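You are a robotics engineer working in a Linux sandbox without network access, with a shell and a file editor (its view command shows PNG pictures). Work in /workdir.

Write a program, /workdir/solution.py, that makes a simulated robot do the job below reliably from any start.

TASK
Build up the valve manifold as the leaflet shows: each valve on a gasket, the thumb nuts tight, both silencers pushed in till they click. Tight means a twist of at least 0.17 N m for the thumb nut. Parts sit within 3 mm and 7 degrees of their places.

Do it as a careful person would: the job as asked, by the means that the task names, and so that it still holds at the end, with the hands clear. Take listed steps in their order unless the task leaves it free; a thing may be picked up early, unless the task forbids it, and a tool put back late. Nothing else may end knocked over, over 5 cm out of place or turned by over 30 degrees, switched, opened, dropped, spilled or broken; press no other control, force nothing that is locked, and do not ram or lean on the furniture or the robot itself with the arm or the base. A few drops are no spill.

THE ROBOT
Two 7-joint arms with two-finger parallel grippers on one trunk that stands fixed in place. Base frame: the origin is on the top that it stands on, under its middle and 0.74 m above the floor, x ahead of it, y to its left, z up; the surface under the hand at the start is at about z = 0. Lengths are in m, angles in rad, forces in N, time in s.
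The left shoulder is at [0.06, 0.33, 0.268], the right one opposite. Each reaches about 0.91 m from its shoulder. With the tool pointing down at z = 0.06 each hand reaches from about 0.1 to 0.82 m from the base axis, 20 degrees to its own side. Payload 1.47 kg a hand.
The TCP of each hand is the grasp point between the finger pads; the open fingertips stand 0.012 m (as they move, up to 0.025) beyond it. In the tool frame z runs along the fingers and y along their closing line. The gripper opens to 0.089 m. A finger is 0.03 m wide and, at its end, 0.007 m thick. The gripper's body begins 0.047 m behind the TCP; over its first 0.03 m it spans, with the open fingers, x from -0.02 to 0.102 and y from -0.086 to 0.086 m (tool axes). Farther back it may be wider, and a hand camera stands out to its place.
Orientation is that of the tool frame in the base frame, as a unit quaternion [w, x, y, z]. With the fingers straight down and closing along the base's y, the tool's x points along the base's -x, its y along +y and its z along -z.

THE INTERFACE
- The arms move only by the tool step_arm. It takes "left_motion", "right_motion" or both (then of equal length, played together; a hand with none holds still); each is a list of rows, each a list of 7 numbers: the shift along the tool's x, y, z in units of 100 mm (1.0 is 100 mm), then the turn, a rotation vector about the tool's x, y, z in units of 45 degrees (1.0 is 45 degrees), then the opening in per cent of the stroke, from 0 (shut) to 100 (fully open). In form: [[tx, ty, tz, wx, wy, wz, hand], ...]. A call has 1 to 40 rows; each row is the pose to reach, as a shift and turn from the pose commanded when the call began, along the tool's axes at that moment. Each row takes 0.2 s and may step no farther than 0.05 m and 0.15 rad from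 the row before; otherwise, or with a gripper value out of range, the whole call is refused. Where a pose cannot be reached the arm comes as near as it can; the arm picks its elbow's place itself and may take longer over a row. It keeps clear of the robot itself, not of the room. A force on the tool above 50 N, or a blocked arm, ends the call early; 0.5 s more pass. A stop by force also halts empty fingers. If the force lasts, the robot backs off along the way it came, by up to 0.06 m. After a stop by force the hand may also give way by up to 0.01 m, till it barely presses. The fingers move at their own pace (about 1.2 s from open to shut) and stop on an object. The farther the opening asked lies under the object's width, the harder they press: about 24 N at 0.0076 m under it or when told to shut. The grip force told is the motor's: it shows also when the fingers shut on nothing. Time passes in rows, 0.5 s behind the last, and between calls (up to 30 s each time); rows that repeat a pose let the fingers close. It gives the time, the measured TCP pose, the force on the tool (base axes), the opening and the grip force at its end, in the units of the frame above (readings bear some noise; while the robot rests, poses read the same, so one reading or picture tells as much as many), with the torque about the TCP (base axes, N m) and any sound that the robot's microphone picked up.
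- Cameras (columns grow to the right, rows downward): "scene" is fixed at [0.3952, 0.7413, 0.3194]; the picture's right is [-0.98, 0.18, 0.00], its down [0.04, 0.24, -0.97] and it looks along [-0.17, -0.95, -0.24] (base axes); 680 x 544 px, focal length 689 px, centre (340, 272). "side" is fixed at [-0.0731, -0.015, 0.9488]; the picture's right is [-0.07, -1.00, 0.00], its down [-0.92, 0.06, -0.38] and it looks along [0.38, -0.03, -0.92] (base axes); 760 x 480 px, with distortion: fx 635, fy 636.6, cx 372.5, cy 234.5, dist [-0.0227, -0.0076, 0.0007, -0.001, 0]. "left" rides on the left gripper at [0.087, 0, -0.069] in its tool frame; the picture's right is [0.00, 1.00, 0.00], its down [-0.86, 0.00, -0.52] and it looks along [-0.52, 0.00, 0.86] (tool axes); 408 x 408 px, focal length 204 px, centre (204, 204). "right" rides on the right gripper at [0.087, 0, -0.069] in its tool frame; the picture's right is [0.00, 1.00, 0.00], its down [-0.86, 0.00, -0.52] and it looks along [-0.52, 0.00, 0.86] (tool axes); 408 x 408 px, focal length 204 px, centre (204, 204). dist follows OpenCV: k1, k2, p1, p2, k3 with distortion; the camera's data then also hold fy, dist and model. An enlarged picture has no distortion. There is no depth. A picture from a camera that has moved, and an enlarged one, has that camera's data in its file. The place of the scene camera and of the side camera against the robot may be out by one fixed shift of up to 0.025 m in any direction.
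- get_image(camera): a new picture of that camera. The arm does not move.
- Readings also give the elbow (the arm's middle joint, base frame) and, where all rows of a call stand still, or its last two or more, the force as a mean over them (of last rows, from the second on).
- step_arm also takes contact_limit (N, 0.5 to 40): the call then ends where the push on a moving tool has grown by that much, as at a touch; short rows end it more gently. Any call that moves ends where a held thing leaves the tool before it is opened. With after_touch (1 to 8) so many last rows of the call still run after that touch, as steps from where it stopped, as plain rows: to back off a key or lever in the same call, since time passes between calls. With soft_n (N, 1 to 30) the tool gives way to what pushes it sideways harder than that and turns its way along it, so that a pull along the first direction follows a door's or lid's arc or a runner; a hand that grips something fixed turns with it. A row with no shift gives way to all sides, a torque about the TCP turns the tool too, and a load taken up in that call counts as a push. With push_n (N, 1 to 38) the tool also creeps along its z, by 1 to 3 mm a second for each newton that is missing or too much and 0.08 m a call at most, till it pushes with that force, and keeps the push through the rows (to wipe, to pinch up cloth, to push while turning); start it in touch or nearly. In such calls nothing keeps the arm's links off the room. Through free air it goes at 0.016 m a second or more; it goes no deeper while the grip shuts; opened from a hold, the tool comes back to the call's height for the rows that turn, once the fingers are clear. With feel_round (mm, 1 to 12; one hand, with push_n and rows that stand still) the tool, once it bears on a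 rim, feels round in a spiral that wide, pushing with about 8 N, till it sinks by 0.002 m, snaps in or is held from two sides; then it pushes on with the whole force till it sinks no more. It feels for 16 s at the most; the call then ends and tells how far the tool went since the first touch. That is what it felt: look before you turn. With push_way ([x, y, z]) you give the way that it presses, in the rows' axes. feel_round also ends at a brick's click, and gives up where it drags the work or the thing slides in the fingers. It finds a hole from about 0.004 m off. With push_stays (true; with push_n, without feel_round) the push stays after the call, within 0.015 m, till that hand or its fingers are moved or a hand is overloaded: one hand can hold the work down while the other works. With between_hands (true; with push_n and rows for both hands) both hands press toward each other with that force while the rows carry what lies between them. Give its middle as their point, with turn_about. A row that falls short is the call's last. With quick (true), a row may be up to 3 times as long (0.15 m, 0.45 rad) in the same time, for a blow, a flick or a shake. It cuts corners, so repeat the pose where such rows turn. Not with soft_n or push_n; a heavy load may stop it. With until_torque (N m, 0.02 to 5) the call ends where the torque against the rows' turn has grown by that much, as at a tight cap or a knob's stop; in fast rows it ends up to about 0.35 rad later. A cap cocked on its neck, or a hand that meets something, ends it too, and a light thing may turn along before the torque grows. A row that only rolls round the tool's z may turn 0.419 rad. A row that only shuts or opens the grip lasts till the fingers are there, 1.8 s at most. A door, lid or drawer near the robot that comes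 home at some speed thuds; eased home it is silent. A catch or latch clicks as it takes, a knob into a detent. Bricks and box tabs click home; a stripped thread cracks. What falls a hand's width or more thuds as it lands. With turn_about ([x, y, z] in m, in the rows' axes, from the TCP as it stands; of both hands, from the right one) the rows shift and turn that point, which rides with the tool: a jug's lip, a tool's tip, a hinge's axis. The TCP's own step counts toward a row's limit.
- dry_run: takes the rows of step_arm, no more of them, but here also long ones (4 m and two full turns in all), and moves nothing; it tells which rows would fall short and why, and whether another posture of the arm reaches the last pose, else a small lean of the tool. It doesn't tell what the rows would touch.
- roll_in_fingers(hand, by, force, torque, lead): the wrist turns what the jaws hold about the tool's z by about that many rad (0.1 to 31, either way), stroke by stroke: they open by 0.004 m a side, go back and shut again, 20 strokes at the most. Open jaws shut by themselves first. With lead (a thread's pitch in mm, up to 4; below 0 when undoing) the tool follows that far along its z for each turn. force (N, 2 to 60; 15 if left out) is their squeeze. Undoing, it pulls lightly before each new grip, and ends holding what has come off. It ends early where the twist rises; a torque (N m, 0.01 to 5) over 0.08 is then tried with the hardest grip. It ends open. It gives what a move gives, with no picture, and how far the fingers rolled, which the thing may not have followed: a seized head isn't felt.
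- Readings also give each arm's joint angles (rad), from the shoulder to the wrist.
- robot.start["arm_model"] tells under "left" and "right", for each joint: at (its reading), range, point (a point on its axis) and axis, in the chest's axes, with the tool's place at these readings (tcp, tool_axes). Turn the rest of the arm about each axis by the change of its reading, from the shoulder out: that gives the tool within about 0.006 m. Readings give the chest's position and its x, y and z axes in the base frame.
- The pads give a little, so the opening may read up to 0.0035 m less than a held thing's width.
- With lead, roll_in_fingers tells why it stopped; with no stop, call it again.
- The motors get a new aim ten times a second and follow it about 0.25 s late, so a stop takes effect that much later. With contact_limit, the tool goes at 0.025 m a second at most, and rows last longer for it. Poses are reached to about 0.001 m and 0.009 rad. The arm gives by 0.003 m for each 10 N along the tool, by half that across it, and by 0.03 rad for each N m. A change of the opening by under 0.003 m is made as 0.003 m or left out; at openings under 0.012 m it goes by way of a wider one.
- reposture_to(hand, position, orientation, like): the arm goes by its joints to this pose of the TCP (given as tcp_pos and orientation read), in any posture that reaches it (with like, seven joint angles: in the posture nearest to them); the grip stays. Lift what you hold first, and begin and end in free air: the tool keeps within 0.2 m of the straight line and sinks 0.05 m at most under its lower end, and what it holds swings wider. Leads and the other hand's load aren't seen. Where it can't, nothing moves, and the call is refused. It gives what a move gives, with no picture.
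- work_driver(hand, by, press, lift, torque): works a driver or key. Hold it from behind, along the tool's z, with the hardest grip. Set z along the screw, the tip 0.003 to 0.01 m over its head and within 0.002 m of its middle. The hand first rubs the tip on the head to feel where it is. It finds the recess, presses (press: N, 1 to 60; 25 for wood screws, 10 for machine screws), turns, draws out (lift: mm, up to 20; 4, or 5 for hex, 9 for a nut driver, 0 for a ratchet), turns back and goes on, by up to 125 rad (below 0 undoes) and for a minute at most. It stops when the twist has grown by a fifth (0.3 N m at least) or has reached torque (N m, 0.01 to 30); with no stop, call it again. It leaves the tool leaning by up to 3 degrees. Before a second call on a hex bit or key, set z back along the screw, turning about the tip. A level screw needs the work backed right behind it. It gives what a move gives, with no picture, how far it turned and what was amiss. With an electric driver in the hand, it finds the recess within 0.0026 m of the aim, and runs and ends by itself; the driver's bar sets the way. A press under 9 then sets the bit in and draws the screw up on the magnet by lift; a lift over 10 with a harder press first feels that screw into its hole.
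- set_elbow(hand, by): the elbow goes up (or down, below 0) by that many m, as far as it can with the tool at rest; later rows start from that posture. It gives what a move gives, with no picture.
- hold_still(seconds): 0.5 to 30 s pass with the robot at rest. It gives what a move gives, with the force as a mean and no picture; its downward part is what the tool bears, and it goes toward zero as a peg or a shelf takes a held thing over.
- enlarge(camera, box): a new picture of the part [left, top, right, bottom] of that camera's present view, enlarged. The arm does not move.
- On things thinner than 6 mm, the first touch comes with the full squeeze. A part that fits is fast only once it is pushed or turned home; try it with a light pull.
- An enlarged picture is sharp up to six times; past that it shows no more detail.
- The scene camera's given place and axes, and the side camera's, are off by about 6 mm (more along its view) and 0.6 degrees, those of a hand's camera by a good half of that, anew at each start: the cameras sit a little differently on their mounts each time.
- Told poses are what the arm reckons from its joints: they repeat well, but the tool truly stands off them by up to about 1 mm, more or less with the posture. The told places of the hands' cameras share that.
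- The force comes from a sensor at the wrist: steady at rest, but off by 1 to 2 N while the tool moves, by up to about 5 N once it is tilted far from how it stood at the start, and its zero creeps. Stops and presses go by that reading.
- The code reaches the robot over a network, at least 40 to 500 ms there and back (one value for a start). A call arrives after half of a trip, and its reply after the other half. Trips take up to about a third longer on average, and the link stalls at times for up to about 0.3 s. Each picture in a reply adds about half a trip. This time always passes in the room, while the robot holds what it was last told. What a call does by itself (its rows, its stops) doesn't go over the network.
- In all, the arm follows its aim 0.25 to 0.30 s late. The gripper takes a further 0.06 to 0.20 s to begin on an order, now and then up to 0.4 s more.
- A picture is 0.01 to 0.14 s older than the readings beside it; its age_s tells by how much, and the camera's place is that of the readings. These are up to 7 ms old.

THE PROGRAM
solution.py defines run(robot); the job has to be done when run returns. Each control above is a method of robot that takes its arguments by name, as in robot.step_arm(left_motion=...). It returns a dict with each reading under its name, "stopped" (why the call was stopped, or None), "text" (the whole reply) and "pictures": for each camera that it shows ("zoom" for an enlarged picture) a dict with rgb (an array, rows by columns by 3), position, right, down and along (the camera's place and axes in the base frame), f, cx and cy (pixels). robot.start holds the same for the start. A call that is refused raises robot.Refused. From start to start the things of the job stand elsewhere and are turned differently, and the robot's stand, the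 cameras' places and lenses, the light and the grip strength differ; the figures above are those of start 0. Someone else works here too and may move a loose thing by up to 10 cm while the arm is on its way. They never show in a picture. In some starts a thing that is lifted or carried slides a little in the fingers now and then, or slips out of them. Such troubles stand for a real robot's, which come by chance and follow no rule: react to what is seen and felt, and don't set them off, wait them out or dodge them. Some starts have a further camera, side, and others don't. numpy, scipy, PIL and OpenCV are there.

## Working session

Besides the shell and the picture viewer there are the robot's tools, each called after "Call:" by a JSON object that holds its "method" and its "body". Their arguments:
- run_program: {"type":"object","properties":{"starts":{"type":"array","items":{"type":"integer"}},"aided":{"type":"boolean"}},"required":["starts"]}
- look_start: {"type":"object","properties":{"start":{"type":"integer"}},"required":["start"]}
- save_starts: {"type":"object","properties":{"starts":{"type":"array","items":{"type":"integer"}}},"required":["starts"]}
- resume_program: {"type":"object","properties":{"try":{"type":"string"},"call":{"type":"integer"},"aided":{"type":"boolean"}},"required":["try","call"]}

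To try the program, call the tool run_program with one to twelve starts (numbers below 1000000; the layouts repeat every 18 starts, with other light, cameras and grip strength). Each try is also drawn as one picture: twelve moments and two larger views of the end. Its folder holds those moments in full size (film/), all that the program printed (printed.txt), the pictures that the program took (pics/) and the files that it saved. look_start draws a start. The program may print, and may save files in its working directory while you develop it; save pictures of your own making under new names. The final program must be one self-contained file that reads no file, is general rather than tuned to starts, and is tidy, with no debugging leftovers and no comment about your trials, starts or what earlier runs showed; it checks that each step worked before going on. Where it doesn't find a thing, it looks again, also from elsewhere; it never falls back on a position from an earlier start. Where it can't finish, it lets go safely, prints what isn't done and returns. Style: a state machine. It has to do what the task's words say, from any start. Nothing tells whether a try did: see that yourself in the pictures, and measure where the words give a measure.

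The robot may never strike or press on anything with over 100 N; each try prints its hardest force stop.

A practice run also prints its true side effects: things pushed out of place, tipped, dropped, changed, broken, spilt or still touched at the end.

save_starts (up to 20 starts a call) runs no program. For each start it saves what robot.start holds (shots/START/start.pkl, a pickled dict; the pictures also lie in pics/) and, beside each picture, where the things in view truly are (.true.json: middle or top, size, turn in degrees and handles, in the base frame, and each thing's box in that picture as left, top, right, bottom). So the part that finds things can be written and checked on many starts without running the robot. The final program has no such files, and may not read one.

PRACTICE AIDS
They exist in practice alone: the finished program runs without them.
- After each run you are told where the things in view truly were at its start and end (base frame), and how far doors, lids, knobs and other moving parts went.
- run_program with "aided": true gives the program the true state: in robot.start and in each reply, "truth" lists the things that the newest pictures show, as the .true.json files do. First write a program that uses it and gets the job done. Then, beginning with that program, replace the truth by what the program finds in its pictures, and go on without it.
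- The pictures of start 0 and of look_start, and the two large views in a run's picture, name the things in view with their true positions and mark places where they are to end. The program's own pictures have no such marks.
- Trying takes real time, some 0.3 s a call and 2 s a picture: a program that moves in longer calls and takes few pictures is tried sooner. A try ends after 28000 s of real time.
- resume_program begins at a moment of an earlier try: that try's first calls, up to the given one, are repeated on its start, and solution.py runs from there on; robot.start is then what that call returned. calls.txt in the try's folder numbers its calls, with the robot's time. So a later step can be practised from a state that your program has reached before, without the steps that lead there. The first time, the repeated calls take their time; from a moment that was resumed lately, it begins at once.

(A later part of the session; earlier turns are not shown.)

```bash
cd /workdir && ls && cat src/a_core.py
```

```text
__pycache__
ba.py
cal0.pkl
dev.py
exp1.py
geo.py
layouts.txt
mont.py
pics
runs
shots
show.py
solution.py
src
start0
t1.py
v
"""Builds the valve manifold: gaskets, valves, thumb nuts, silencers.

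Each hand calibrates its camera on the port pattern of the manifold. Parts are
found by colour and shape, measured by fitting edge models to enlarged
pictures (where they lie, in the fingers and in place), and seated by feel.
"""
import itertools
from enum import Enum, auto

import cv2
import numpy as np
from scipy.optimize import least_squares
from scipy.spatial.transform import Rotation

MM = 1e-3
DEG = np.pi / 180


class Trouble(Exception):
    """A step did not work out."""


# ------------------------------------------------------------------ poses (4 x 4)

def pose(rotation=np.eye(3), position=(0, 0, 0)):
    T = np.eye(4)
    T[:3, :3], T[:3, 3] = rotation, position
    return T


def shift(x=0.0, y=0.0, z=0.0):
    return pose(position=(x, y, z))


def turn(x=0.0, y=0.0, z=0.0):
    return pose(Rotation.from_rotvec([x, y, z]).as_matrix())


def nudge(v):
    """The pose of a shift v[:3] and a rotation vector v[3:]."""
    return pose(Rotation.from_rotvec(v[3:6]).as_matrix(), v[:3])


def as_vector(T):
    return np.r_[T[:3, 3], Rotation.from_matrix(T[:3, :3]).as_rotvec()]


def inv(T):
    return pose(T[:3, :3].T, -T[:3, :3].T @ T[:3, 3])


def place(T, points):
    return np.asarray(points, float) @ T[:3, :3].T + T[:3, 3]


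def heading(T):
    return np.arctan2(T[1, 0], T[0, 0])


def lean(T):
    """The angle between the pose's z axis and the vertical."""
    return np.arccos(np.clip(T[2, 2], -1, 1))


def wrap(angle):
    return (angle + np.pi) % (2 * np.pi) - np.pi


def unit(v):
    return v / (np.linalg.norm(v, axis=-1, keepdims=True) + 1e-12)


def flat(x, y, z, yaw=0.0):
    return shift(x, y, z) @ turn(z=yaw)


def raised(T, by):
    return shift(z=by) @ T


DOWN = turn(y=np.pi)


def tool_pose(position, yaw=0.0, tilt=0.0):
    """Fingers down, looking along yaw; a tilt above 0 brings the camera over the fingers."""
    return flat(*position, yaw) @ DOWN @ turn(y=tilt)


# ------------------------------------------------------------------ the gripper

STROKE = 0.0889
FINGER_HALF_WIDTH = 15 * MM
LENS_F, LENS_SIZE = 204.3, 408
LENS_MOUNT = pose(np.array([[0, -0.855, -0.5186], [1, 0, 0], [0, -0.5186, 0.855]]), (0.087, 0, -0.07))


def fingertip(opening):
    """How far the fingertips stand beyond the TCP; they swing on 55 mm links."""
    return np.sqrt(0.055 ** 2 - (0.0355 - (STROKE - opening) / 2) ** 2) - 0.030


def gripper_boxes(opening):
    """Fingers and body as (low corner, high corner) in the tool frame."""
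    inner, tip, half = opening / 2, fingertip(opening), FINGER_HALF_WIDTH
    boxes = [((-0.02, -0.086, -0.2), (0.045, 0.086, -0.047))]
    for side in (-1, 1):
        for thick, low, high in ((0.008, tip - 0.008, tip), (0.012, tip - 0.04, tip - 0.008), (0.04, -0.05, tip - 0.04)):
            y = sorted((side * inner, side * (inner + thick)))
            boxes.append(((-half, y[0], low), (half, y[1], high)))
    return boxes


# ------------------------------------------------------------------ pictures

class View:
    """One picture of a hand camera, with the corrected place of that camera."""

    def __init__(self, picture, correction, tool, opening):
        self.rgb = picture["rgb"].astype(np.float32)
        self.f, self.centre = picture["f"], np.array([picture["cx"], picture["cy"]])
        axes = Rotation.from_matrix(np.stack([picture["right"], picture["down"], picture["along"]], 1))
        self.told = pose(axes.as_matrix(), picture["position"])
        self.camera = self.told @ correction
        self.tool = tool
        self.screens = [(tool, box) for box in gripper_boxes(opening)]

    @property
    def eye(self):
        return self.camera[:3, 3]

    def depth(self, points):
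        return (np.asarray(points) - self.eye) @ self.camera[:3, 2]

    def project(self, points):
        local = place(inv(self.camera), points)
        return self.centre + self.f * local[..., :2] / np.maximum(local[..., 2:], 1e-3)

    def on_level(self, pixels, z):
        """Where the rays of these pixels meet the level z."""
        xy = (np.asarray(pixels, float) - self.centre) / self.f
        rays = np.concatenate([xy, np.ones_like(xy[..., :1])], -1) @ self.camera[:3, :3].T
        return self.eye + rays * (z - self.eye[2]) / np.minimum(rays[..., 2:], -0.05)

    def sees(self, points, margin=0.5 * MM):
        """Which points are in the picture and not behind the gripper or another screen."""
        points = np.asarray(points, float)
        pixels = self.project(points)
        seen = np.all((pixels > 2) & (pixels < np.array(self.rgb.shape[1::-1]) - 2), -1) & (self.depth(points) > 0.01)
        for frame, (low, high) in self.screens:
            eye = place(inv(frame), self.eye)
            ray = place(inv(frame), points) - eye + 1e-12
            a, b = (np.array(low) - margin - eye) / ray, (np.array(high) + margin - eye) / ray
            enter, leave = np.minimum(a, b).max(-1), np.maximum(a, b).min(-1)
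            seen &= ~((enter < leave) & (enter < 1) & (leave > 0))
        return seen

    def at(self, pixels, image=None):
        """The values of the picture, or of an image of its size, at these pixels."""
        image = self.rgb if image is None else image
        grid = (np.asarray(pixels) - 0.5).astype(np.float32)
        rows = grid.reshape(-1, grid.shape[-2], 2)
        values = cv2.remap(image, rows[..., 0], rows[..., 1], cv2.INTER_LINEAR, borderMode=cv2.BORDER_REPLICATE)
        return values.reshape(grid.shape[:-1] + image.shape[2:])


class Hand:
    """One arm with its gripper and camera. Moves are given as poses in the base frame."""

    def __init__(self, robot, name, readings):
        self.robot, self.name, self.readings = robot, name, readings
        self.side = 1 if name == "left" else -1
        self.correction = np.eye(4)
        self.opening = self.width
        self.aim, self.samples = self.tcp, 1

    def reading(self, what):
        return self.readings[f"{self.name}_{what}"]

    @property
    def tcp(self):
        w, x, y, z = self.reading("orientation")
        return pose(Rotation.from_quat([x, y, z, w]).as_matrix(), self.reading("tcp_pos"))

    @property
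    def width(self):
        return self.reading("grip_width")

    @property
    def joints(self):
        return np.array(self.reading("joint angles"))

    def call(self, control, **arguments):
        try:
            reply = getattr(self.robot, control)(**arguments)
        except self.robot.Refused as refusal:
            raise Trouble(f"{control} was refused: {refusal}") from None
        self.readings.update({key: value for key, value in reply.items() if key != "pictures"})
        return reply

    def resync(self):
        """After a call that moves the commanded pose by itself, it is taken from the readings."""
        self.aim, self.samples = self.tcp, 1

    def rows_to(self, targets, step, spin):
        """Rows along straight lines through the targets, as poses."""
        poses, last = [], self.aim
        for target in targets:
            way = as_vector(inv(last) @ target)
            count = int(max(np.linalg.norm(way[:3]) / step, np.linalg.norm(way[3:]) / spin) + 0.999) or 1
            poses += [last @ nudge(way * (i + 1) / count) for i in range(count)]
            last = target
        return poses

    def row(self, target):
        way = as_vector(inv(self.aim) @ target)
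        return [*(way[:3] * 10), *(way[3:] / (np.pi / 4)), float(np.clip(100 * self.opening / STROKE, 0, 100))]

    def play(self, poses, **options):
        """Plays the poses as rows. Gives the reply of the last call made."""
        for first in range(0, len(poses), 40):
            part = poses[first:first + 40]
            reply = self.call("step_arm", **{f"{self.name}_motion": [self.row(T) for T in part]}, **options)
            if reply["stopped"] or "push_n" in options or "soft_n" in options:
                self.resync()
                break
            self.aim = part[-1]
        return reply

    def go(self, *targets, step=0.035, spin=0.14):
        """Moves through free air."""
        reply = self.play(self.rows_to(targets, step, spin))
        if reply["stopped"]:
            raise Trouble(f"the {self.name} hand was {reply['stopped']}")
        error = as_vector(inv(self.aim) @ self.tcp)
        if np.linalg.norm(error[:3]) > 5 * MM or np.linalg.norm(error[3:]) > 3 * DEG:
            self.resync()
            raise Trouble(f"the {self.name} hand fell short of its pose")
        # The joints stop in small steps around the commanded pose, so the readings' mean tells it.
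        self.samples = min(self.samples + 1, 6)
        self.aim = self.aim @ nudge(error / self.samples)

    def feel(self, target, force, step=2 * MM):
        """Moves toward the target until the push has grown by force. Tells whether it touched."""
        return bool(self.play(self.rows_to([target], step, 0.05), contact_limit=force)["stopped"])

    def grip(self, opening):
        self.opening = opening
        self.play([self.aim])

    def force(self):
        return np.array(self.call("hold_still", seconds=0.5)[f"{self.name}_mean force"])

    def look(self, point=None, radius=None):
        """A picture of the hand's camera, enlarged to a ball around the point if one is given."""
        if point is None:
            picture = self.call("get_image", camera=self.name)["pictures"][self.name]
        else:
            x, y, z = place(inv(self.tcp @ LENS_MOUNT @ self.correction), point)
            z = max(z, 0.02)
            half = int(np.clip(LENS_F * radius * np.hypot(z, np.hypot(x, y)) / z ** 2, LENS_SIZE / 12, LENS_SIZE / 2))
            u, v = (int(np.clip(LENS_SIZE / 2 + LENS_F * c / z, half, LENS_SIZE - half)) for c in (x, y))
            picture = self.call("enlarge", camera=self.name, box=[u - half, v - half, u + half, v + half])["pictures"]["zoom"]
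        return View(picture, self.correction, self.tcp, self.width)


# ------------------------------------------------------------------ edge models

def edges(points, along, across, sign):
    """Edge samples as rows: point, direction of the edge, way to its dark side, 1 if that side is known."""
    points = np.asarray(points, float)
    return np.c_[points, np.broadcast_to(along, points.shape), np.broadcast_to(across, points.shape), np.full(len(points), sign)]


def ring(x, y, z, radius, dark=None, count=16, arc=(0, 2 * np.pi)):
    """A level circle, in mm; dark is "in", "out" or None."""
    a = arc[0] + (np.arange(count) + 0.5) / count * (arc[1] - arc[0])
    out = np.c_[np.cos(a), np.sin(a), np.zeros(count)]
    return edges((np.array([x, y, z]) + radius * out) * MM, np.cross([0, 0, 1], out), -out if dark == "in" else out, dark is not None)


def line(start, end, dark=(0, 0, 0), spacing=2.5):
    """A straight edge, in mm; dark is the way to its dark side."""
    start, end = np.array(start, float), np.array(end, float)
    count = max(2, int(np.linalg.norm(end - start) / spacing))
    points = start + (end - start) * ((np.arange(count) + 0.5) / count)[:, None]
    return edges(points * MM, unit(end - start), dark, any(dark))


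def frame(x0, x1, y, z, dark=1):
    """A level rectangle, in mm, dark outside (1), inside (-1) or either (0)."""
    return np.vstack([line((x0, -y, z), (x1, -y, z), (0, -dark, 0)), line((x0, y, z), (x1, y, z), (0, dark, 0)),
                      line((x0, -y, z), (x0, y, z), (-dark, 0, 0)), line((x1, -y, z), (x1, y, z), (dark, 0, 0))])


def find_edges(view, channel, samples, T, reach):
    """Seeks each visible sample's edge across its image. Gives samples, normals, pixels found and contrasts."""
    samples = samples[view.sees(place(T, samples[:, :3]))]
    if not len(samples):
        return samples, np.zeros((0, 2)), np.zeros((0, 2)), np.zeros(0)
    points = place(T, samples[:, :3])
    pixels = view.project(points)
    along = unit(view.project(points + 1e-4 * samples[:, 3:6] @ T[:3, :3].T) - pixels)
    across = view.project(points + 1e-4 * samples[:, 6:9] @ T[:3, :3].T) - pixels
    normals = along[:, ::-1] * [1, -1]
    normals *= np.where(np.sum(normals * across, 1) < 0, -1, 1)[:, None]
    span = max(reach * view.f / np.median(view.depth(points)), 2.5)
    offsets = np.linspace(-span, span, 25)
    gap = max(1.0, span / 12)
    smooth = cv2.GaussianBlur(view.rgb, (0, 0), 0.8 * gap)
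    probes = pixels[:, None] + offsets[:, None] * normals[:, None]
    drop = sum(view.at(probes - gap * normals[:, None] + k * along[:, None], smooth)
               - view.at(probes + gap * normals[:, None] + k * along[:, None], smooth) for k in (-1.5, 0, 1.5)) / 3
    strength = np.where(samples[:, 9:] > 0, drop @ channel, np.linalg.norm(drop, axis=2) / np.sqrt(3))
    peak = (strength[:, 1:-1] >= strength[:, :-2]) & (strength[:, 1:-1] > strength[:, 2:])
    best = 1 + np.argmax(np.where(peak, strength[:, 1:-1], 0) * (1 - 0.6 * (offsets[1:-1] / span) ** 2), 1)
    rows = np.arange(len(best))
    before, top, after = (strength[rows, best + k] for k in (-1, 0, 1))
    fine = np.clip(0.5 * (before - after) / np.minimum(before - 2 * top + after, -1e-6), -0.5, 0.5)
    found = pixels + (offsets[best] + fine * (offsets[1] - offsets[0]))[:, None] * normals
    return samples, normals, found, np.where(peak[rows, best - 1], top, 0)


def fit_edges(views, model, channel, guess, slack, reaches=(3, 2, 1, 0.6), faint=3.0):
    """Moves the guessed pose until the model's edges lie on those in the views.

    model gives the edge samples for an eye in the part's frame. slack is how far the guess may be
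    out, along (mm) and about (degrees) the part's axes. Gives the pose and the share of edges found.
    """
    slack = np.array(slack) * np.repeat([MM, DEG], 3) + 1e-7
    v = np.zeros(6)

    def misses(v, matches):
        T = guess @ nudge(v)
        return np.concatenate([np.sum((view.project(place(T, s[:, :3])) - found) * normals, 1)
                               * view.depth(place(T, s[:, :3])) / view.f for view, (s, normals, found, _) in matches])

    for reach in reaches:
        T = guess @ nudge(v)
        matches = [(view, find_edges(view, channel, model(place(inv(T), view.eye)), T, reach * MM)) for view in views]
        contrast = np.concatenate([match[3] for _, match in matches])
        if np.sum(contrast > faint) < 10:
            return T, 0.0
        trust = np.clip(contrast / faint - 0.7, 0, 1)
        for width in np.array([0.6, 0.3, 0.2, 0.2]) * reach * MM:
            miss = misses(v, matches)
            slopes = np.stack([(misses(v + 1e-5 * e, matches) - miss) / 1e-5 for e in np.eye(6)], 1)
            weights = trust / (1 + (miss / width) ** 2) ** 2 / (2 * width) ** 2
            v = v - np.linalg.solve(slopes.T @ (weights[:, None] * slopes) + np.diag(slack ** -2),
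                                    slopes.T @ (weights * miss) + v / slack ** 2)
    return guess @ nudge(v), float(np.mean((contrast > faint) & (np.abs(misses(v, matches)) < 0.5 * reaches[-1] * MM)))


GREY = np.full(3, 1 / 3)
```

```bash
cd /workdir && cat src/b_manifold.py src/c_parts.py dev.py exp1.py show.py solution.py; nproc; free -g
```

```text
# ------------------------------------------------------------------ the manifold
# Its frame: origin at the foot of the middle stud, x away from the fittings, y toward station 1.

MANIFOLD_TOP = 33.5 * MM
STATIONS = (50, 0, -50)
EXHAUSTS = (103, -103)
STUD_HEIGHT = 42 * MM
STATION_PORTS = [(x, y) for x in (-11, 11, 21) for y in (-5, 5)]
PORTS = np.array([(x, y + station, 0) for station in STATIONS for x, y in STATION_PORTS]) * MM


def port_spots(view):
    """The pixels of round black spots that have the size of the manifold's ports."""
    grey = cv2.GaussianBlur(view.rgb.mean(2), (0, 0), 0.6)
    scale = view.f / max(view.eye[2] - MANIFOLD_TOP, 0.05)
    around = cv2.medianBlur(grey.astype(np.uint8), 2 * int(7 * MM * scale) + 3)
    dark = cv2.resize(grey - 0.58 * around, None, fx=3, fy=3, interpolation=cv2.INTER_CUBIC) < 0
    spots = []
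    for outline in cv2.findContours(dark.astype(np.uint8), cv2.RETR_LIST, cv2.CHAIN_APPROX_NONE)[0]:
        if not 12 < len(outline) < 600:
            continue
        rim = view.on_level((outline[:, 0] + 0.5) / 3, MANIFOLD_TOP)[:, :2]
        middle = rim.mean(0)
        a, b, c = np.linalg.lstsq(np.c_[2 * (rim - middle), np.ones(len(rim))], np.sum((rim - middle) ** 2, 1), rcond=None)[0]
        radii = np.linalg.norm(rim - middle - (a, b), axis=1)
        if 1.5 * MM < radii.mean() < 2.5 * MM and radii.std() < 0.1 * MM + 0.1 / scale:
            spots.append(view.project(np.r_[middle + (a, b), MANIFOLD_TOP]))
    return np.reshape(spots, (-1, 2))


def match_ports(spots, near=None):
    """Lays the port pattern on spots (x, y). Gives the manifold's pose and (spot, port) pairs, or None."""
    best = (8, None)
    spots, ports = spots[:, 0] + 1j * spots[:, 1], PORTS[:, 0] + 1j * PORTS[:, 1]
    for i, j in itertools.permutations(range(len(spots)), 2):
        span = spots[j] - spots[i]
        for pitch in (6, 12):
            if abs(abs(span) / abs(ports[pitch] - ports[0]) - 1) > 0.04:
                continue
            factor = span / (ports[pitch] - ports[0])
            for k in range(len(ports) - pitch):
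                origin = spots[i] - factor * ports[k]
                if near is not None and abs(origin - complex(*near[:2, 3])) > 15 * MM:
                    continue
                gaps = np.abs(spots[:, None] - origin - factor * ports)
                hits = gaps.min(1) < 1.2 * MM
                worth = hits.sum() - gaps.min(1)[hits].mean() / (2 * MM)
                if worth > best[0]:
                    pairs = np.c_[np.flatnonzero(hits), gaps.argmin(1)[hits]]
                    best = (worth, (flat(origin.real, origin.imag, MANIFOLD_TOP, np.angle(factor)), pairs))
    return best[1]


def sight_ports(view, near=None):
    """The manifold's rough pose in this view, with the pixels of the ports seen and their places on it."""
    pixels = port_spots(view)
    match = match_ports(view.on_level(pixels, MANIFOLD_TOP), near)
    return match and (match[0], pixels[match[1][:, 0]], PORTS[match[1][:, 1]])


def solve_camera(sightings, rough):
    """The camera's offset from its told place and the manifold's pose, from (view, pixels, ports) sightings."""
    def manifold(x):
        return rough @ nudge(x[6:])

    def misses(x):
        rows = [x[:3] / (4 * MM), x[3:6] / (0.5 * DEG), [x[8] / (1 * MM)], x[9:11] / (0.15 * DEG)]
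        for view, pixels, ports in sightings:
            view.camera = view.told @ nudge(x[:6])
            points = place(manifold(x), ports)
            rows.append((view.on_level(pixels, points[:, 2:]) - points)[:, :2].ravel() / (0.4 * MM))
        return np.concatenate(rows)

    solution = least_squares(misses, np.zeros(12), x_scale=1e-3, loss="soft_l1", f_scale=1.5)
    return nudge(solution.x[:6]), manifold(solution.x), np.std(misses(solution.x)[9:]) * 0.4 * MM


# ------------------------------------------------------------------ the parts
# Their frames: origin in the middle of the underside (of gasket and valve: under the stud hole),
# z up as built in, x away from the pin hole.

GASKET_THICK, VALVE_HEIGHT, NUT_HEIGHT, SILENCER_LENGTH = 3 * MM, 28 * MM, 16 * MM, 51 * MM
CHROMA = {"red": np.array([1, -0.7, -0.3]), "blue": np.array([-0.8, -0.2, 1]),
          "green": np.array([-0.7, 1, -0.3]), "yellow": np.array([0.6, 0.4, -1])}


def block(low, high, eye):
    """The edges of a coloured block (in mm) that the eye sees; beyond its outline there is less colour."""
    limits, found = np.array([low, high], float), []
    for a, b, c in ((0, 1, 2), (1, 2, 0), (2, 0, 1)):
        for i, j in itertools.product((0, 1), repeat=2):
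            ways = [np.eye(3)[axis] * (2 * end - 1) for axis, end in ((a, i), (b, j))]
            start, end = limits.copy()
            start[[a, b]] = end[[a, b]] = limits[i, a], limits[j, b]
            facing = [unit(eye / MM - (start + end) / 2) @ way for way in ways]
            if max(facing) > 0.15 and min(facing) < 0.02:
                found.append(line(start, end, ways[np.argmin(facing)]))
            elif min(facing) > 0.15:
                found.append(line(start, end))
    return np.vstack(found)


def gasket_model(eye):
    holes = [(0, 0, 3.45), (-22, 0, 2.95)] + [(x, y, 2.25) for x, y in STATION_PORTS]
    return np.vstack([block((-32, -13, 0), (32, 13, 3), eye)] + [ring(x, y, 3, r, "in", 12) for x, y, r in holes])


def valve_model(eye):
    body = block((-32, -13, 0), (32, 13, 28), eye)
    hidden = (body[:, 0] > 31.9 * MM) & (body[:, 2] < 27.9 * MM) & (eye[0] > 32 * MM)
    return np.vstack([body[~hidden], ring(0, 0, 28, 3.65, "in", 20), ring(-22, 0, 28, 3.15, "in", 20), frame(14.1, 30.4, 10.2, 28, -1)])


def nut_model(eye):
    return np.vstack([ring(0, 0, 16, 3.4, None, 24), ring(0, 0, 16, 11.2, None, 40)])
import glob, pickle, time, sys, os
sys.path.insert(0,'/workdir')
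_src=''.join(open(f).read() for f in sorted(glob.glob('/workdir/src/*.py')))
open('/tmp/_sol_%d.py'%os.getpid(),'w').write(_src)
exec(compile(_src,'/tmp/_sol_%d.py'%os.getpid(),'exec'))
np.set_printoptions(precision=2,suppress=True,linewidth=170)
def vec(T):
    v=as_vector(T); return np.r_[v[:3]*1e3,v[3:]/DEG]
def overlay(view,samples,T,k=2,im=None,col=(0,255,255)):
    if im is None: im=cv2.resize(view.rgb.clip(0,255).astype(np.uint8),None,fx=k,fy=k,interpolation=cv2.INTER_CUBIC)
    if callable(samples): samples=samples(place(inv(T),view.eye))
    P=place(T,samples[:,:3]); s=view.sees(P)
    for u,ok in zip(view.project(P)*k-0.5,s):
        if abs(u).max()<1e4: cv2.circle(im,(int(round(u[0]*16)),int(round(u[1]*16))),16,col if ok else (255,0,255),-1,cv2.LINE_AA,4)
    return im
def pack(v): 
    d=dict(v.__dict__); d['rgb']=d['rgb'].astype(np.uint8); return d
def unpack(d):
    v=View.__new__(View); v.__dict__.update(d); v.rgb=v.rgb.astype(np.float32); return v
import sys; sys.path.insert(0,'/workdir')
from dev import *
LOG=[]; OUT=open('o.txt','a')
def P(*a): print(*a,file=OUT,flush=True)
def keep(tag,v,**k): LOG.append(dict(tag=tag,view=pack(v),**k)); return v
def yaw_path(h,p,y0,y1,tilt=0):
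    p0=h.aim[:3,3]; n=int(abs(y1-y0)/1.5)+1
    return [tool_pose(p0+(np.array(p)-p0)*(i+1)/n,y0+(y1-y0)*(i+1)/n,tilt*(i+1)/n) for i in range(n)]
def calibrate(h):
    h.go(tool_pose((0.31,-0.04+h.side*0.02,0.25),0,20*DEG))
    v=keep('find',h.look((0.29,-0.04,0.033),0.17))
    M=sight_ports(v)[0]; P(vec(M))
    S=[];y0=0
    for yaw,tilt,off in[(0,25,(0.01,0,0.11)),(85,0,(0,0,0.1)),(170,0,(-0.01,0,0.1)),(60,-25,(0,0,0.1)),(0,-30,(0,0,0.09)),(0,0,(0,0.05,0.09)),(0,0,(0,-0.05,0.09))]:
        y=heading(M)+h.side*yaw*DEG
        h.go(*yaw_path(h,place(M,off),y0,y,tilt*DEG)); y0=y
        v=keep('cal',h.look(M[:3,3],0.062)); s=sight_ports(v,M)
        P(yaw,tilt,s and len(s[1]),h.joints)
        if s: S.append((v,*s[1:]))
    h.correction,M,rms=solve_camera(S,M)
    P(h.name,'corr',vec(h.correction),'M',vec(M),rms*1e3)
    for v,px,po in S:
        W=place(M,po); e=(v.on_level(px,W[:,2:])-W)[:,:2]*1e3; P(e.mean(0),e.std(0))
    return M
def F(h): return np.array(h.reading('wrist_force'))
def scene(robot,Pt,rad,tag):
    pic=robot.start['pictures']['scene'] if 'scene' in robot.start['pictures'] else SC
    d=np.array(Pt)-pic['position']; z=d@pic['along']
    u=pic['cx']+pic['f']*(d@pic['right'])/z; v=pic['cy']+pic['f']*(d@pic['down'])/z; r=rad*pic['f']/z
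    q=robot.enlarge(camera='scene',box=[max(0,int(u-r)),max(0,int(v-r*.8)),min(680,int(u+r)),min(544,int(v+r*.8))])
    LOG.append(dict(tag=tag,scene=q['pictures']['zoom']['rgb']))
SC=pickle.load(open('/workdir/shots/0/start.pkl','rb'))['pictures']['scene']
import pickle,sys,numpy as np
from PIL import Image, ImageDraw
def sheet(ims,out,cols=4,size=None,labels=None):
    ims=[Image.fromarray(np.ascontiguousarray(i)).convert('RGB') for i in ims]
    if size: ims=[i.resize((size,int(size*i.size[1]/i.size[0])),Image.LANCZOS) for i in ims]
    w=max(i.size[0] for i in ims);h=max(i.size[1] for i in ims)
    W=Image.new('RGB',(w*cols,h*((len(ims)+cols-1)//cols)))
    for k,i in enumerate(ims):
        ImageDraw.Draw(i).text((2,2),str(labels[k] if labels else k),fill=(255,0,255))
        W.paste(i,((k%cols)*w,(k//cols)*h))
    W.save(out)
exec(open('/workdir/exp1.py').read())
def run(robot):
    rd={k:v for k,v in robot.start.items() if k!='pictures'}
    L,R=Hand(robot,'left',rd),Hand(robot,'right',rd)
    L.correction,R.correction,ML,MR=pickle.load(open('/workdir/runs/007_start0/cal.pkl','rb'))
    MR=shift(0.0002,0,-0.001)@MR
    h=R; t0=time.time()
    def extra(r): return r['text'].split('time_s')[0]+' | '+r['text'].split('chest axes')[1][50:].replace('\n',' | ')
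    def yaw():
        r=robot.get_image(camera='right'); T=r['truth']['things'] if isinstance(r['truth'],dict) else r['truth']
        return [(t['yaw'],t['centre'][2]) for t in T if 'nut' in t['name'] and t['centre'][2]>.05]
    try:
        S=MR@shift(0,-0.05,0.031); G=shift(z=0.005+fingertip(0.024))@DOWN
        h.go(raised(h.aim,0.003)); h.go(S@turn(z=45*DEG)@G); h.go(h.aim)
        P('free',h.reading('ft_torque'),yaw()); h.grip(0)
        for i in range(60):
            st=0.1 if i<10 else 0.035
            h.play([h.aim@turn(z=st)]*1)
            P(round(heading(inv(S)@h.tcp@inv(G))/DEG,1),h.reading('ft_torque')[2],h.width,h.reading('grasp_force'),yaw() if i%3==0 else '')
        h.grip(0.036); P(yaw())
        for tq in(0.2,0.25,0.3,0.4,0.6):
            h.go(S@turn(z=-30*DEG)@G)
            r=h.call('roll_in_fingers',hand='right',by=3,force=15,torque=tq,lead=0.2); h.resync(); h.opening=h.width
            P(tq,extra(r),r['time_s'],vec(inv(S@G)@h.tcp),yaw())
        P(time.time()-t0)
    finally:
        pickle.dump(LOG,open('log.pkl','wb'))
2
               total        used        free      shared  buff/cache   available
Mem:               3           0           3           0           0           3
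Swap:              0           0           0
```

```bash
cd /workdir && ls runs runs/011_start0 runs/009_start0; tail -8 runs/009_start0/calls.txt | cut -c1-250; cat runs/009_start0/o.txt | cut -c1-400 | tail -30; cat runs/011_start0/printed.txt | tail; cat layouts.txt | head -60 | cut -c1-250
```

```text
runs:
002_start0
003_start0
004_start0
005_start0
006_start0
007_start0
008_start0
009_start0
010_start0
011_start0

runs/009_start0:
calls.txt
film
film.png
log.pkl
o.txt
pics
printed.txt
solution.py

runs/011_start0:
calls.txt
film
film.png
log.pkl
o.txt
pics
printed.txt
solution.py
114 221.5 s enlarge
115 221.6 s enlarge
116 271.9 s roll_in_fingers
117 272.0 s enlarge
118 272.1 s enlarge
119 297.9 s roll_in_fingers
120 298.0 s enlarge
121 298.1 s enlarge
lie [ 262.13 -252.47    5.05    0.     -0.01    0.  ] 0.875
down False [ 0.03  0.37 -0.13 -0.23  0.   -0.  ]
grip 0.0245 23.7 [-0.2  0.3  0.2]
held2 [ 0.34  0.67  0.05 -0.33 -0.5  -0.  ] 0.828125 0.0245
 hold [  0.47   0.18 -28.99  -0.23   0.     0.  ]
aim err [ 0.22 -0.56  3.21 -0.04  0.12  0.15]
seat True [ 0.67 -0.07 -4.89 -0.04  0.    0.15] [0.   0.34 0.38]
 s rolled: 12.008
strokes: 5 179.7 None [  -0.66   -0.57   -7.3     0.52    1.17 -147.91] 0.0374 [ 0.74 -0.21  0.04  2.69  0.02  0.65  0.2 ] [-0.2  0.4  0.3] [-0.05, -0.02, 0.0]
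 s rolled: 12.008
strokes: 5 221.4 None [-0.27  1.35 -9.48  0.37 -1.19 64.06] 0.0371 [ 0.17 -0.25  0.64  2.69  0.25  0.65  2.62] [-0.2  0.4  0.2] [-0.07, -0.03, -0.01]
 s rolled: 12.008
strokes: 5 271.9 None [ -0.15   0.11 -13.18  -0.33  -1.58  96.06] 0.0371 [-0.03 -0.29  0.84  2.69  0.35  0.65  1.99] [0.  0.4 0.1] [-0.07, -0.01, -0.02]
 s rolled: 1.972
strokes: 3
stopped: the twist at the wrist rose to the torque asked for 297.9 the twist at the wrist rose to the torque asked for [ -0.51  -0.23 -14.2   -1.06  -1.16 172.92] 0.0367 [ 0.22 -0.23  0.58  2.69  0.21  0.63  0.75] [-0.2  0.5  0.3] [-0.08, -0.04, -0.02]
  File "<frozen runpy>", line 203, in _run_module_as_main
  File "<frozen runpy>", line 88, in _run_code
  File "solution.py", line 22, in run
    h.go(S@turn(z=-30*DEG)@G)
    ~~~~^^^^^^^^^^^^^^^^^^^^^
  File "/tmp/_sol_1609.py", line 237, in go
    raise Trouble(f"the {self.name} hand fell short of its pose")
dev.Trouble: the right hand fell short of its pose
--- 0
   grey valve tray [0.323, 0.222, 0.009] [0.185, 0.21, 0.017] -90.0 
   leaflet [0.538, -0.04, 0.133] [0.42, 0.193, 0.265] -90.0 
   silencer [0.331, -0.275, 0.033] [0.016, 0.016, 0.051] 91.0 
   silencer [0.332, -0.335, 0.033] [0.016, 0.016, 0.051] 91.0 
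   solenoid valve [0.367, 0.168, 0.019] [0.026, 0.086, 0.028] -90.0 
   solenoid valve [0.367, 0.222, 0.019] [0.026, 0.086, 0.028] -90.0 
   solenoid valve [0.367, 0.276, 0.019] [0.026, 0.086, 0.028] -90.0 
   thumb nut [0.261, -0.252, 0.013] [0.024, 0.024, 0.016] 91.0 
   thumb nut [0.263, -0.36, 0.013] [0.024, 0.024, 0.016] 91.0 
   thumb nut [0.287, -0.29, 0.013] [0.024, 0.024, 0.016] -3.0 
   valve gasket [0.268, 0.168, 0.019] [0.026, 0.064, 0.003] -90.0 
   valve gasket [0.268, 0.222, 0.019] [0.026, 0.064, 0.003] -90.0 
   valve gasket [0.268, 0.276, 0.019] [0.026, 0.064, 0.003] -90.0 
   valve manifold [0.303, -0.04, 0.038] [0.264, 0.1, 0.075] -90.0 
   yellow parts tray [0.297, -0.306, 0.011] [0.185, 0.15, 0.022] -89.0 
--- 1
   blue t-shirt [0.302, -0.669, 0.04] None None {'corners': [[0.226, -0.573, 0.006], [0.305, -0.783, 0.012], [0.391, -0.722, 0.009], [0.313, -0.55, 0.012]], 'top_z': 0.118, 'own_corners': [[0.346, -0.728, 0.006], [0.298, -0.692, 0.005], [0.309, -0.57
   grey valve tray [0.322, 0.124, 0.009] [0.185, 0.21, 0.017] -90.0 
   leaflet [0.538, -0.14, 0.133] [0.42, 0.193, 0.265] -90.0 
   shirt basket [0.3, -0.665, 0.025] [0.27, 0.225, 0.05] -90.0 
   silencer [0.319, -0.351, 0.013] [0.016, 0.016, 0.051] -148.0 
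   silencer [0.338, -0.428, 0.033] [0.016, 0.016, 0.051] 93.0 
   solenoid valve [0.365, 0.178, 0.019] [0.026, 0.086, 0.028] -90.0 
   solenoid valve [0.366, 0.07, 0.019] [0.026, 0.086, 0.028] -90.0 
   solenoid valve [0.366, 0.124, 0.019] [0.026, 0.086, 0.028] -90.0 
   thumb nut [0.264, -0.347, 0.013] [0.024, 0.024, 0.016] 93.0 
   thumb nut [0.269, -0.455, 0.013] [0.024, 0.024, 0.016] 93.0 
   thumb nut [0.276, -0.392, 0.013] [0.024, 0.024, 0.016] 51.0 
   valve gasket [0.266, 0.177, 0.019] [0.026, 0.064, 0.003] -90.0 
   valve gasket [0.267, 0.069, 0.019] [0.026, 0.064, 0.003] -90.0 
   valve gasket [0.267, 0.123, 0.019] [0.026, 0.064, 0.003] -90.0 
   valve manifold [0.303, -0.14, 0.038] [0.264, 0.1, 0.075] -90.0 
--- 2
   grey valve tray [0.323, 0.322, 0.009] [0.185, 0.21, 0.017] -90.0 
   leaflet [0.538, 0.06, 0.133] [0.42, 0.193, 0.265] -90.0 
   orange t-shirt [0.301, 0.591, 0.04] None None {'corners': [[0.226, 0.687, 0.007], [0.305, 0.477, 0.012], [0.391, 0.538, 0.009], [0.313, 0.711, 0.012]], 'top_z': 0.118, 'own_corners': [[0.346, 0.532, 0.006], [0.298, 0.568, 0.005], [0.308, 0.69, 0.0
   silencer [0.327, -0.208, 0.013] [0.016, 0.016, 0.051] 15.0 
   silencer [0.354, -0.158, 0.013] [0.016, 0.016, 0.051] -96.0 
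   solenoid valve [0.367, 0.268, 0.019] [0.026, 0.086, 0.028] -90.0 
   solenoid valve [0.367, 0.322, 0.019] [0.026, 0.086, 0.028] -90.0 
   solenoid valve [0.367, 0.376, 0.019] [0.026, 0.086, 0.028] -90.0 
   thumb nut [0.254, -0.195, 0.013] [0.024, 0.024, 0.016] 162.0 
   thumb nut [0.278, -0.146, 0.013] [0.024, 0.024, 0.016] 162.0 
   thumb nut [0.33, -0.257, 0.013] [0.024, 0.024, 0.016] -64.0 
   valve gasket [0.268, 0.268, 0.019] [0.026, 0.064, 0.003] -90.0 
   valve gasket [0.268, 0.322, 0.019] [0.026, 0.064, 0.003] -90.0 
   valve gasket [0.268, 0.376, 0.019] [0.026, 0.064, 0.003] -90.0 
   valve manifold [0.303, 0.06, 0.038] [0.264, 0.1, 0.075] -90.0 
   yellow parts tray [0.303, -0.202, 0.011] [0.185, 0.15, 0.022] -90.0 
--- 3
   folded blue t-shirt [0.503, -0.483, 0.031] [0.215, 0.244, 0.021] -89.0 
   grey valve tray [0.26, 0.263, 0.009] [0.185, 0.21, 0.017] -85.0 
   leaflet [0.488, 0.01, 0.133] [0.42, 0.193, 0.265] -90.0 
   silencer [0.263, -0.242, 0.013] [0.016, 0.016, 0.051] 105.0 
   silencer [0.3, -0.262, 0.013] [0.016, 0.016, 0.051] 116.0 
   solenoid valve [0.3, 0.321, 0.019] [0.026, 0.086, 0.028] -85.0 
   solenoid valve [0.304, 0.267, 0.019] [0.026, 0.086, 0.028] -85.0 
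   solenoid valve [0.309, 0.213, 0.019] [0.026, 0.086, 0.028] -85.0 
   thumb nut [0.219, -0.247, 0.013] [0.024, 0.024, 0.016] 89.0 
```

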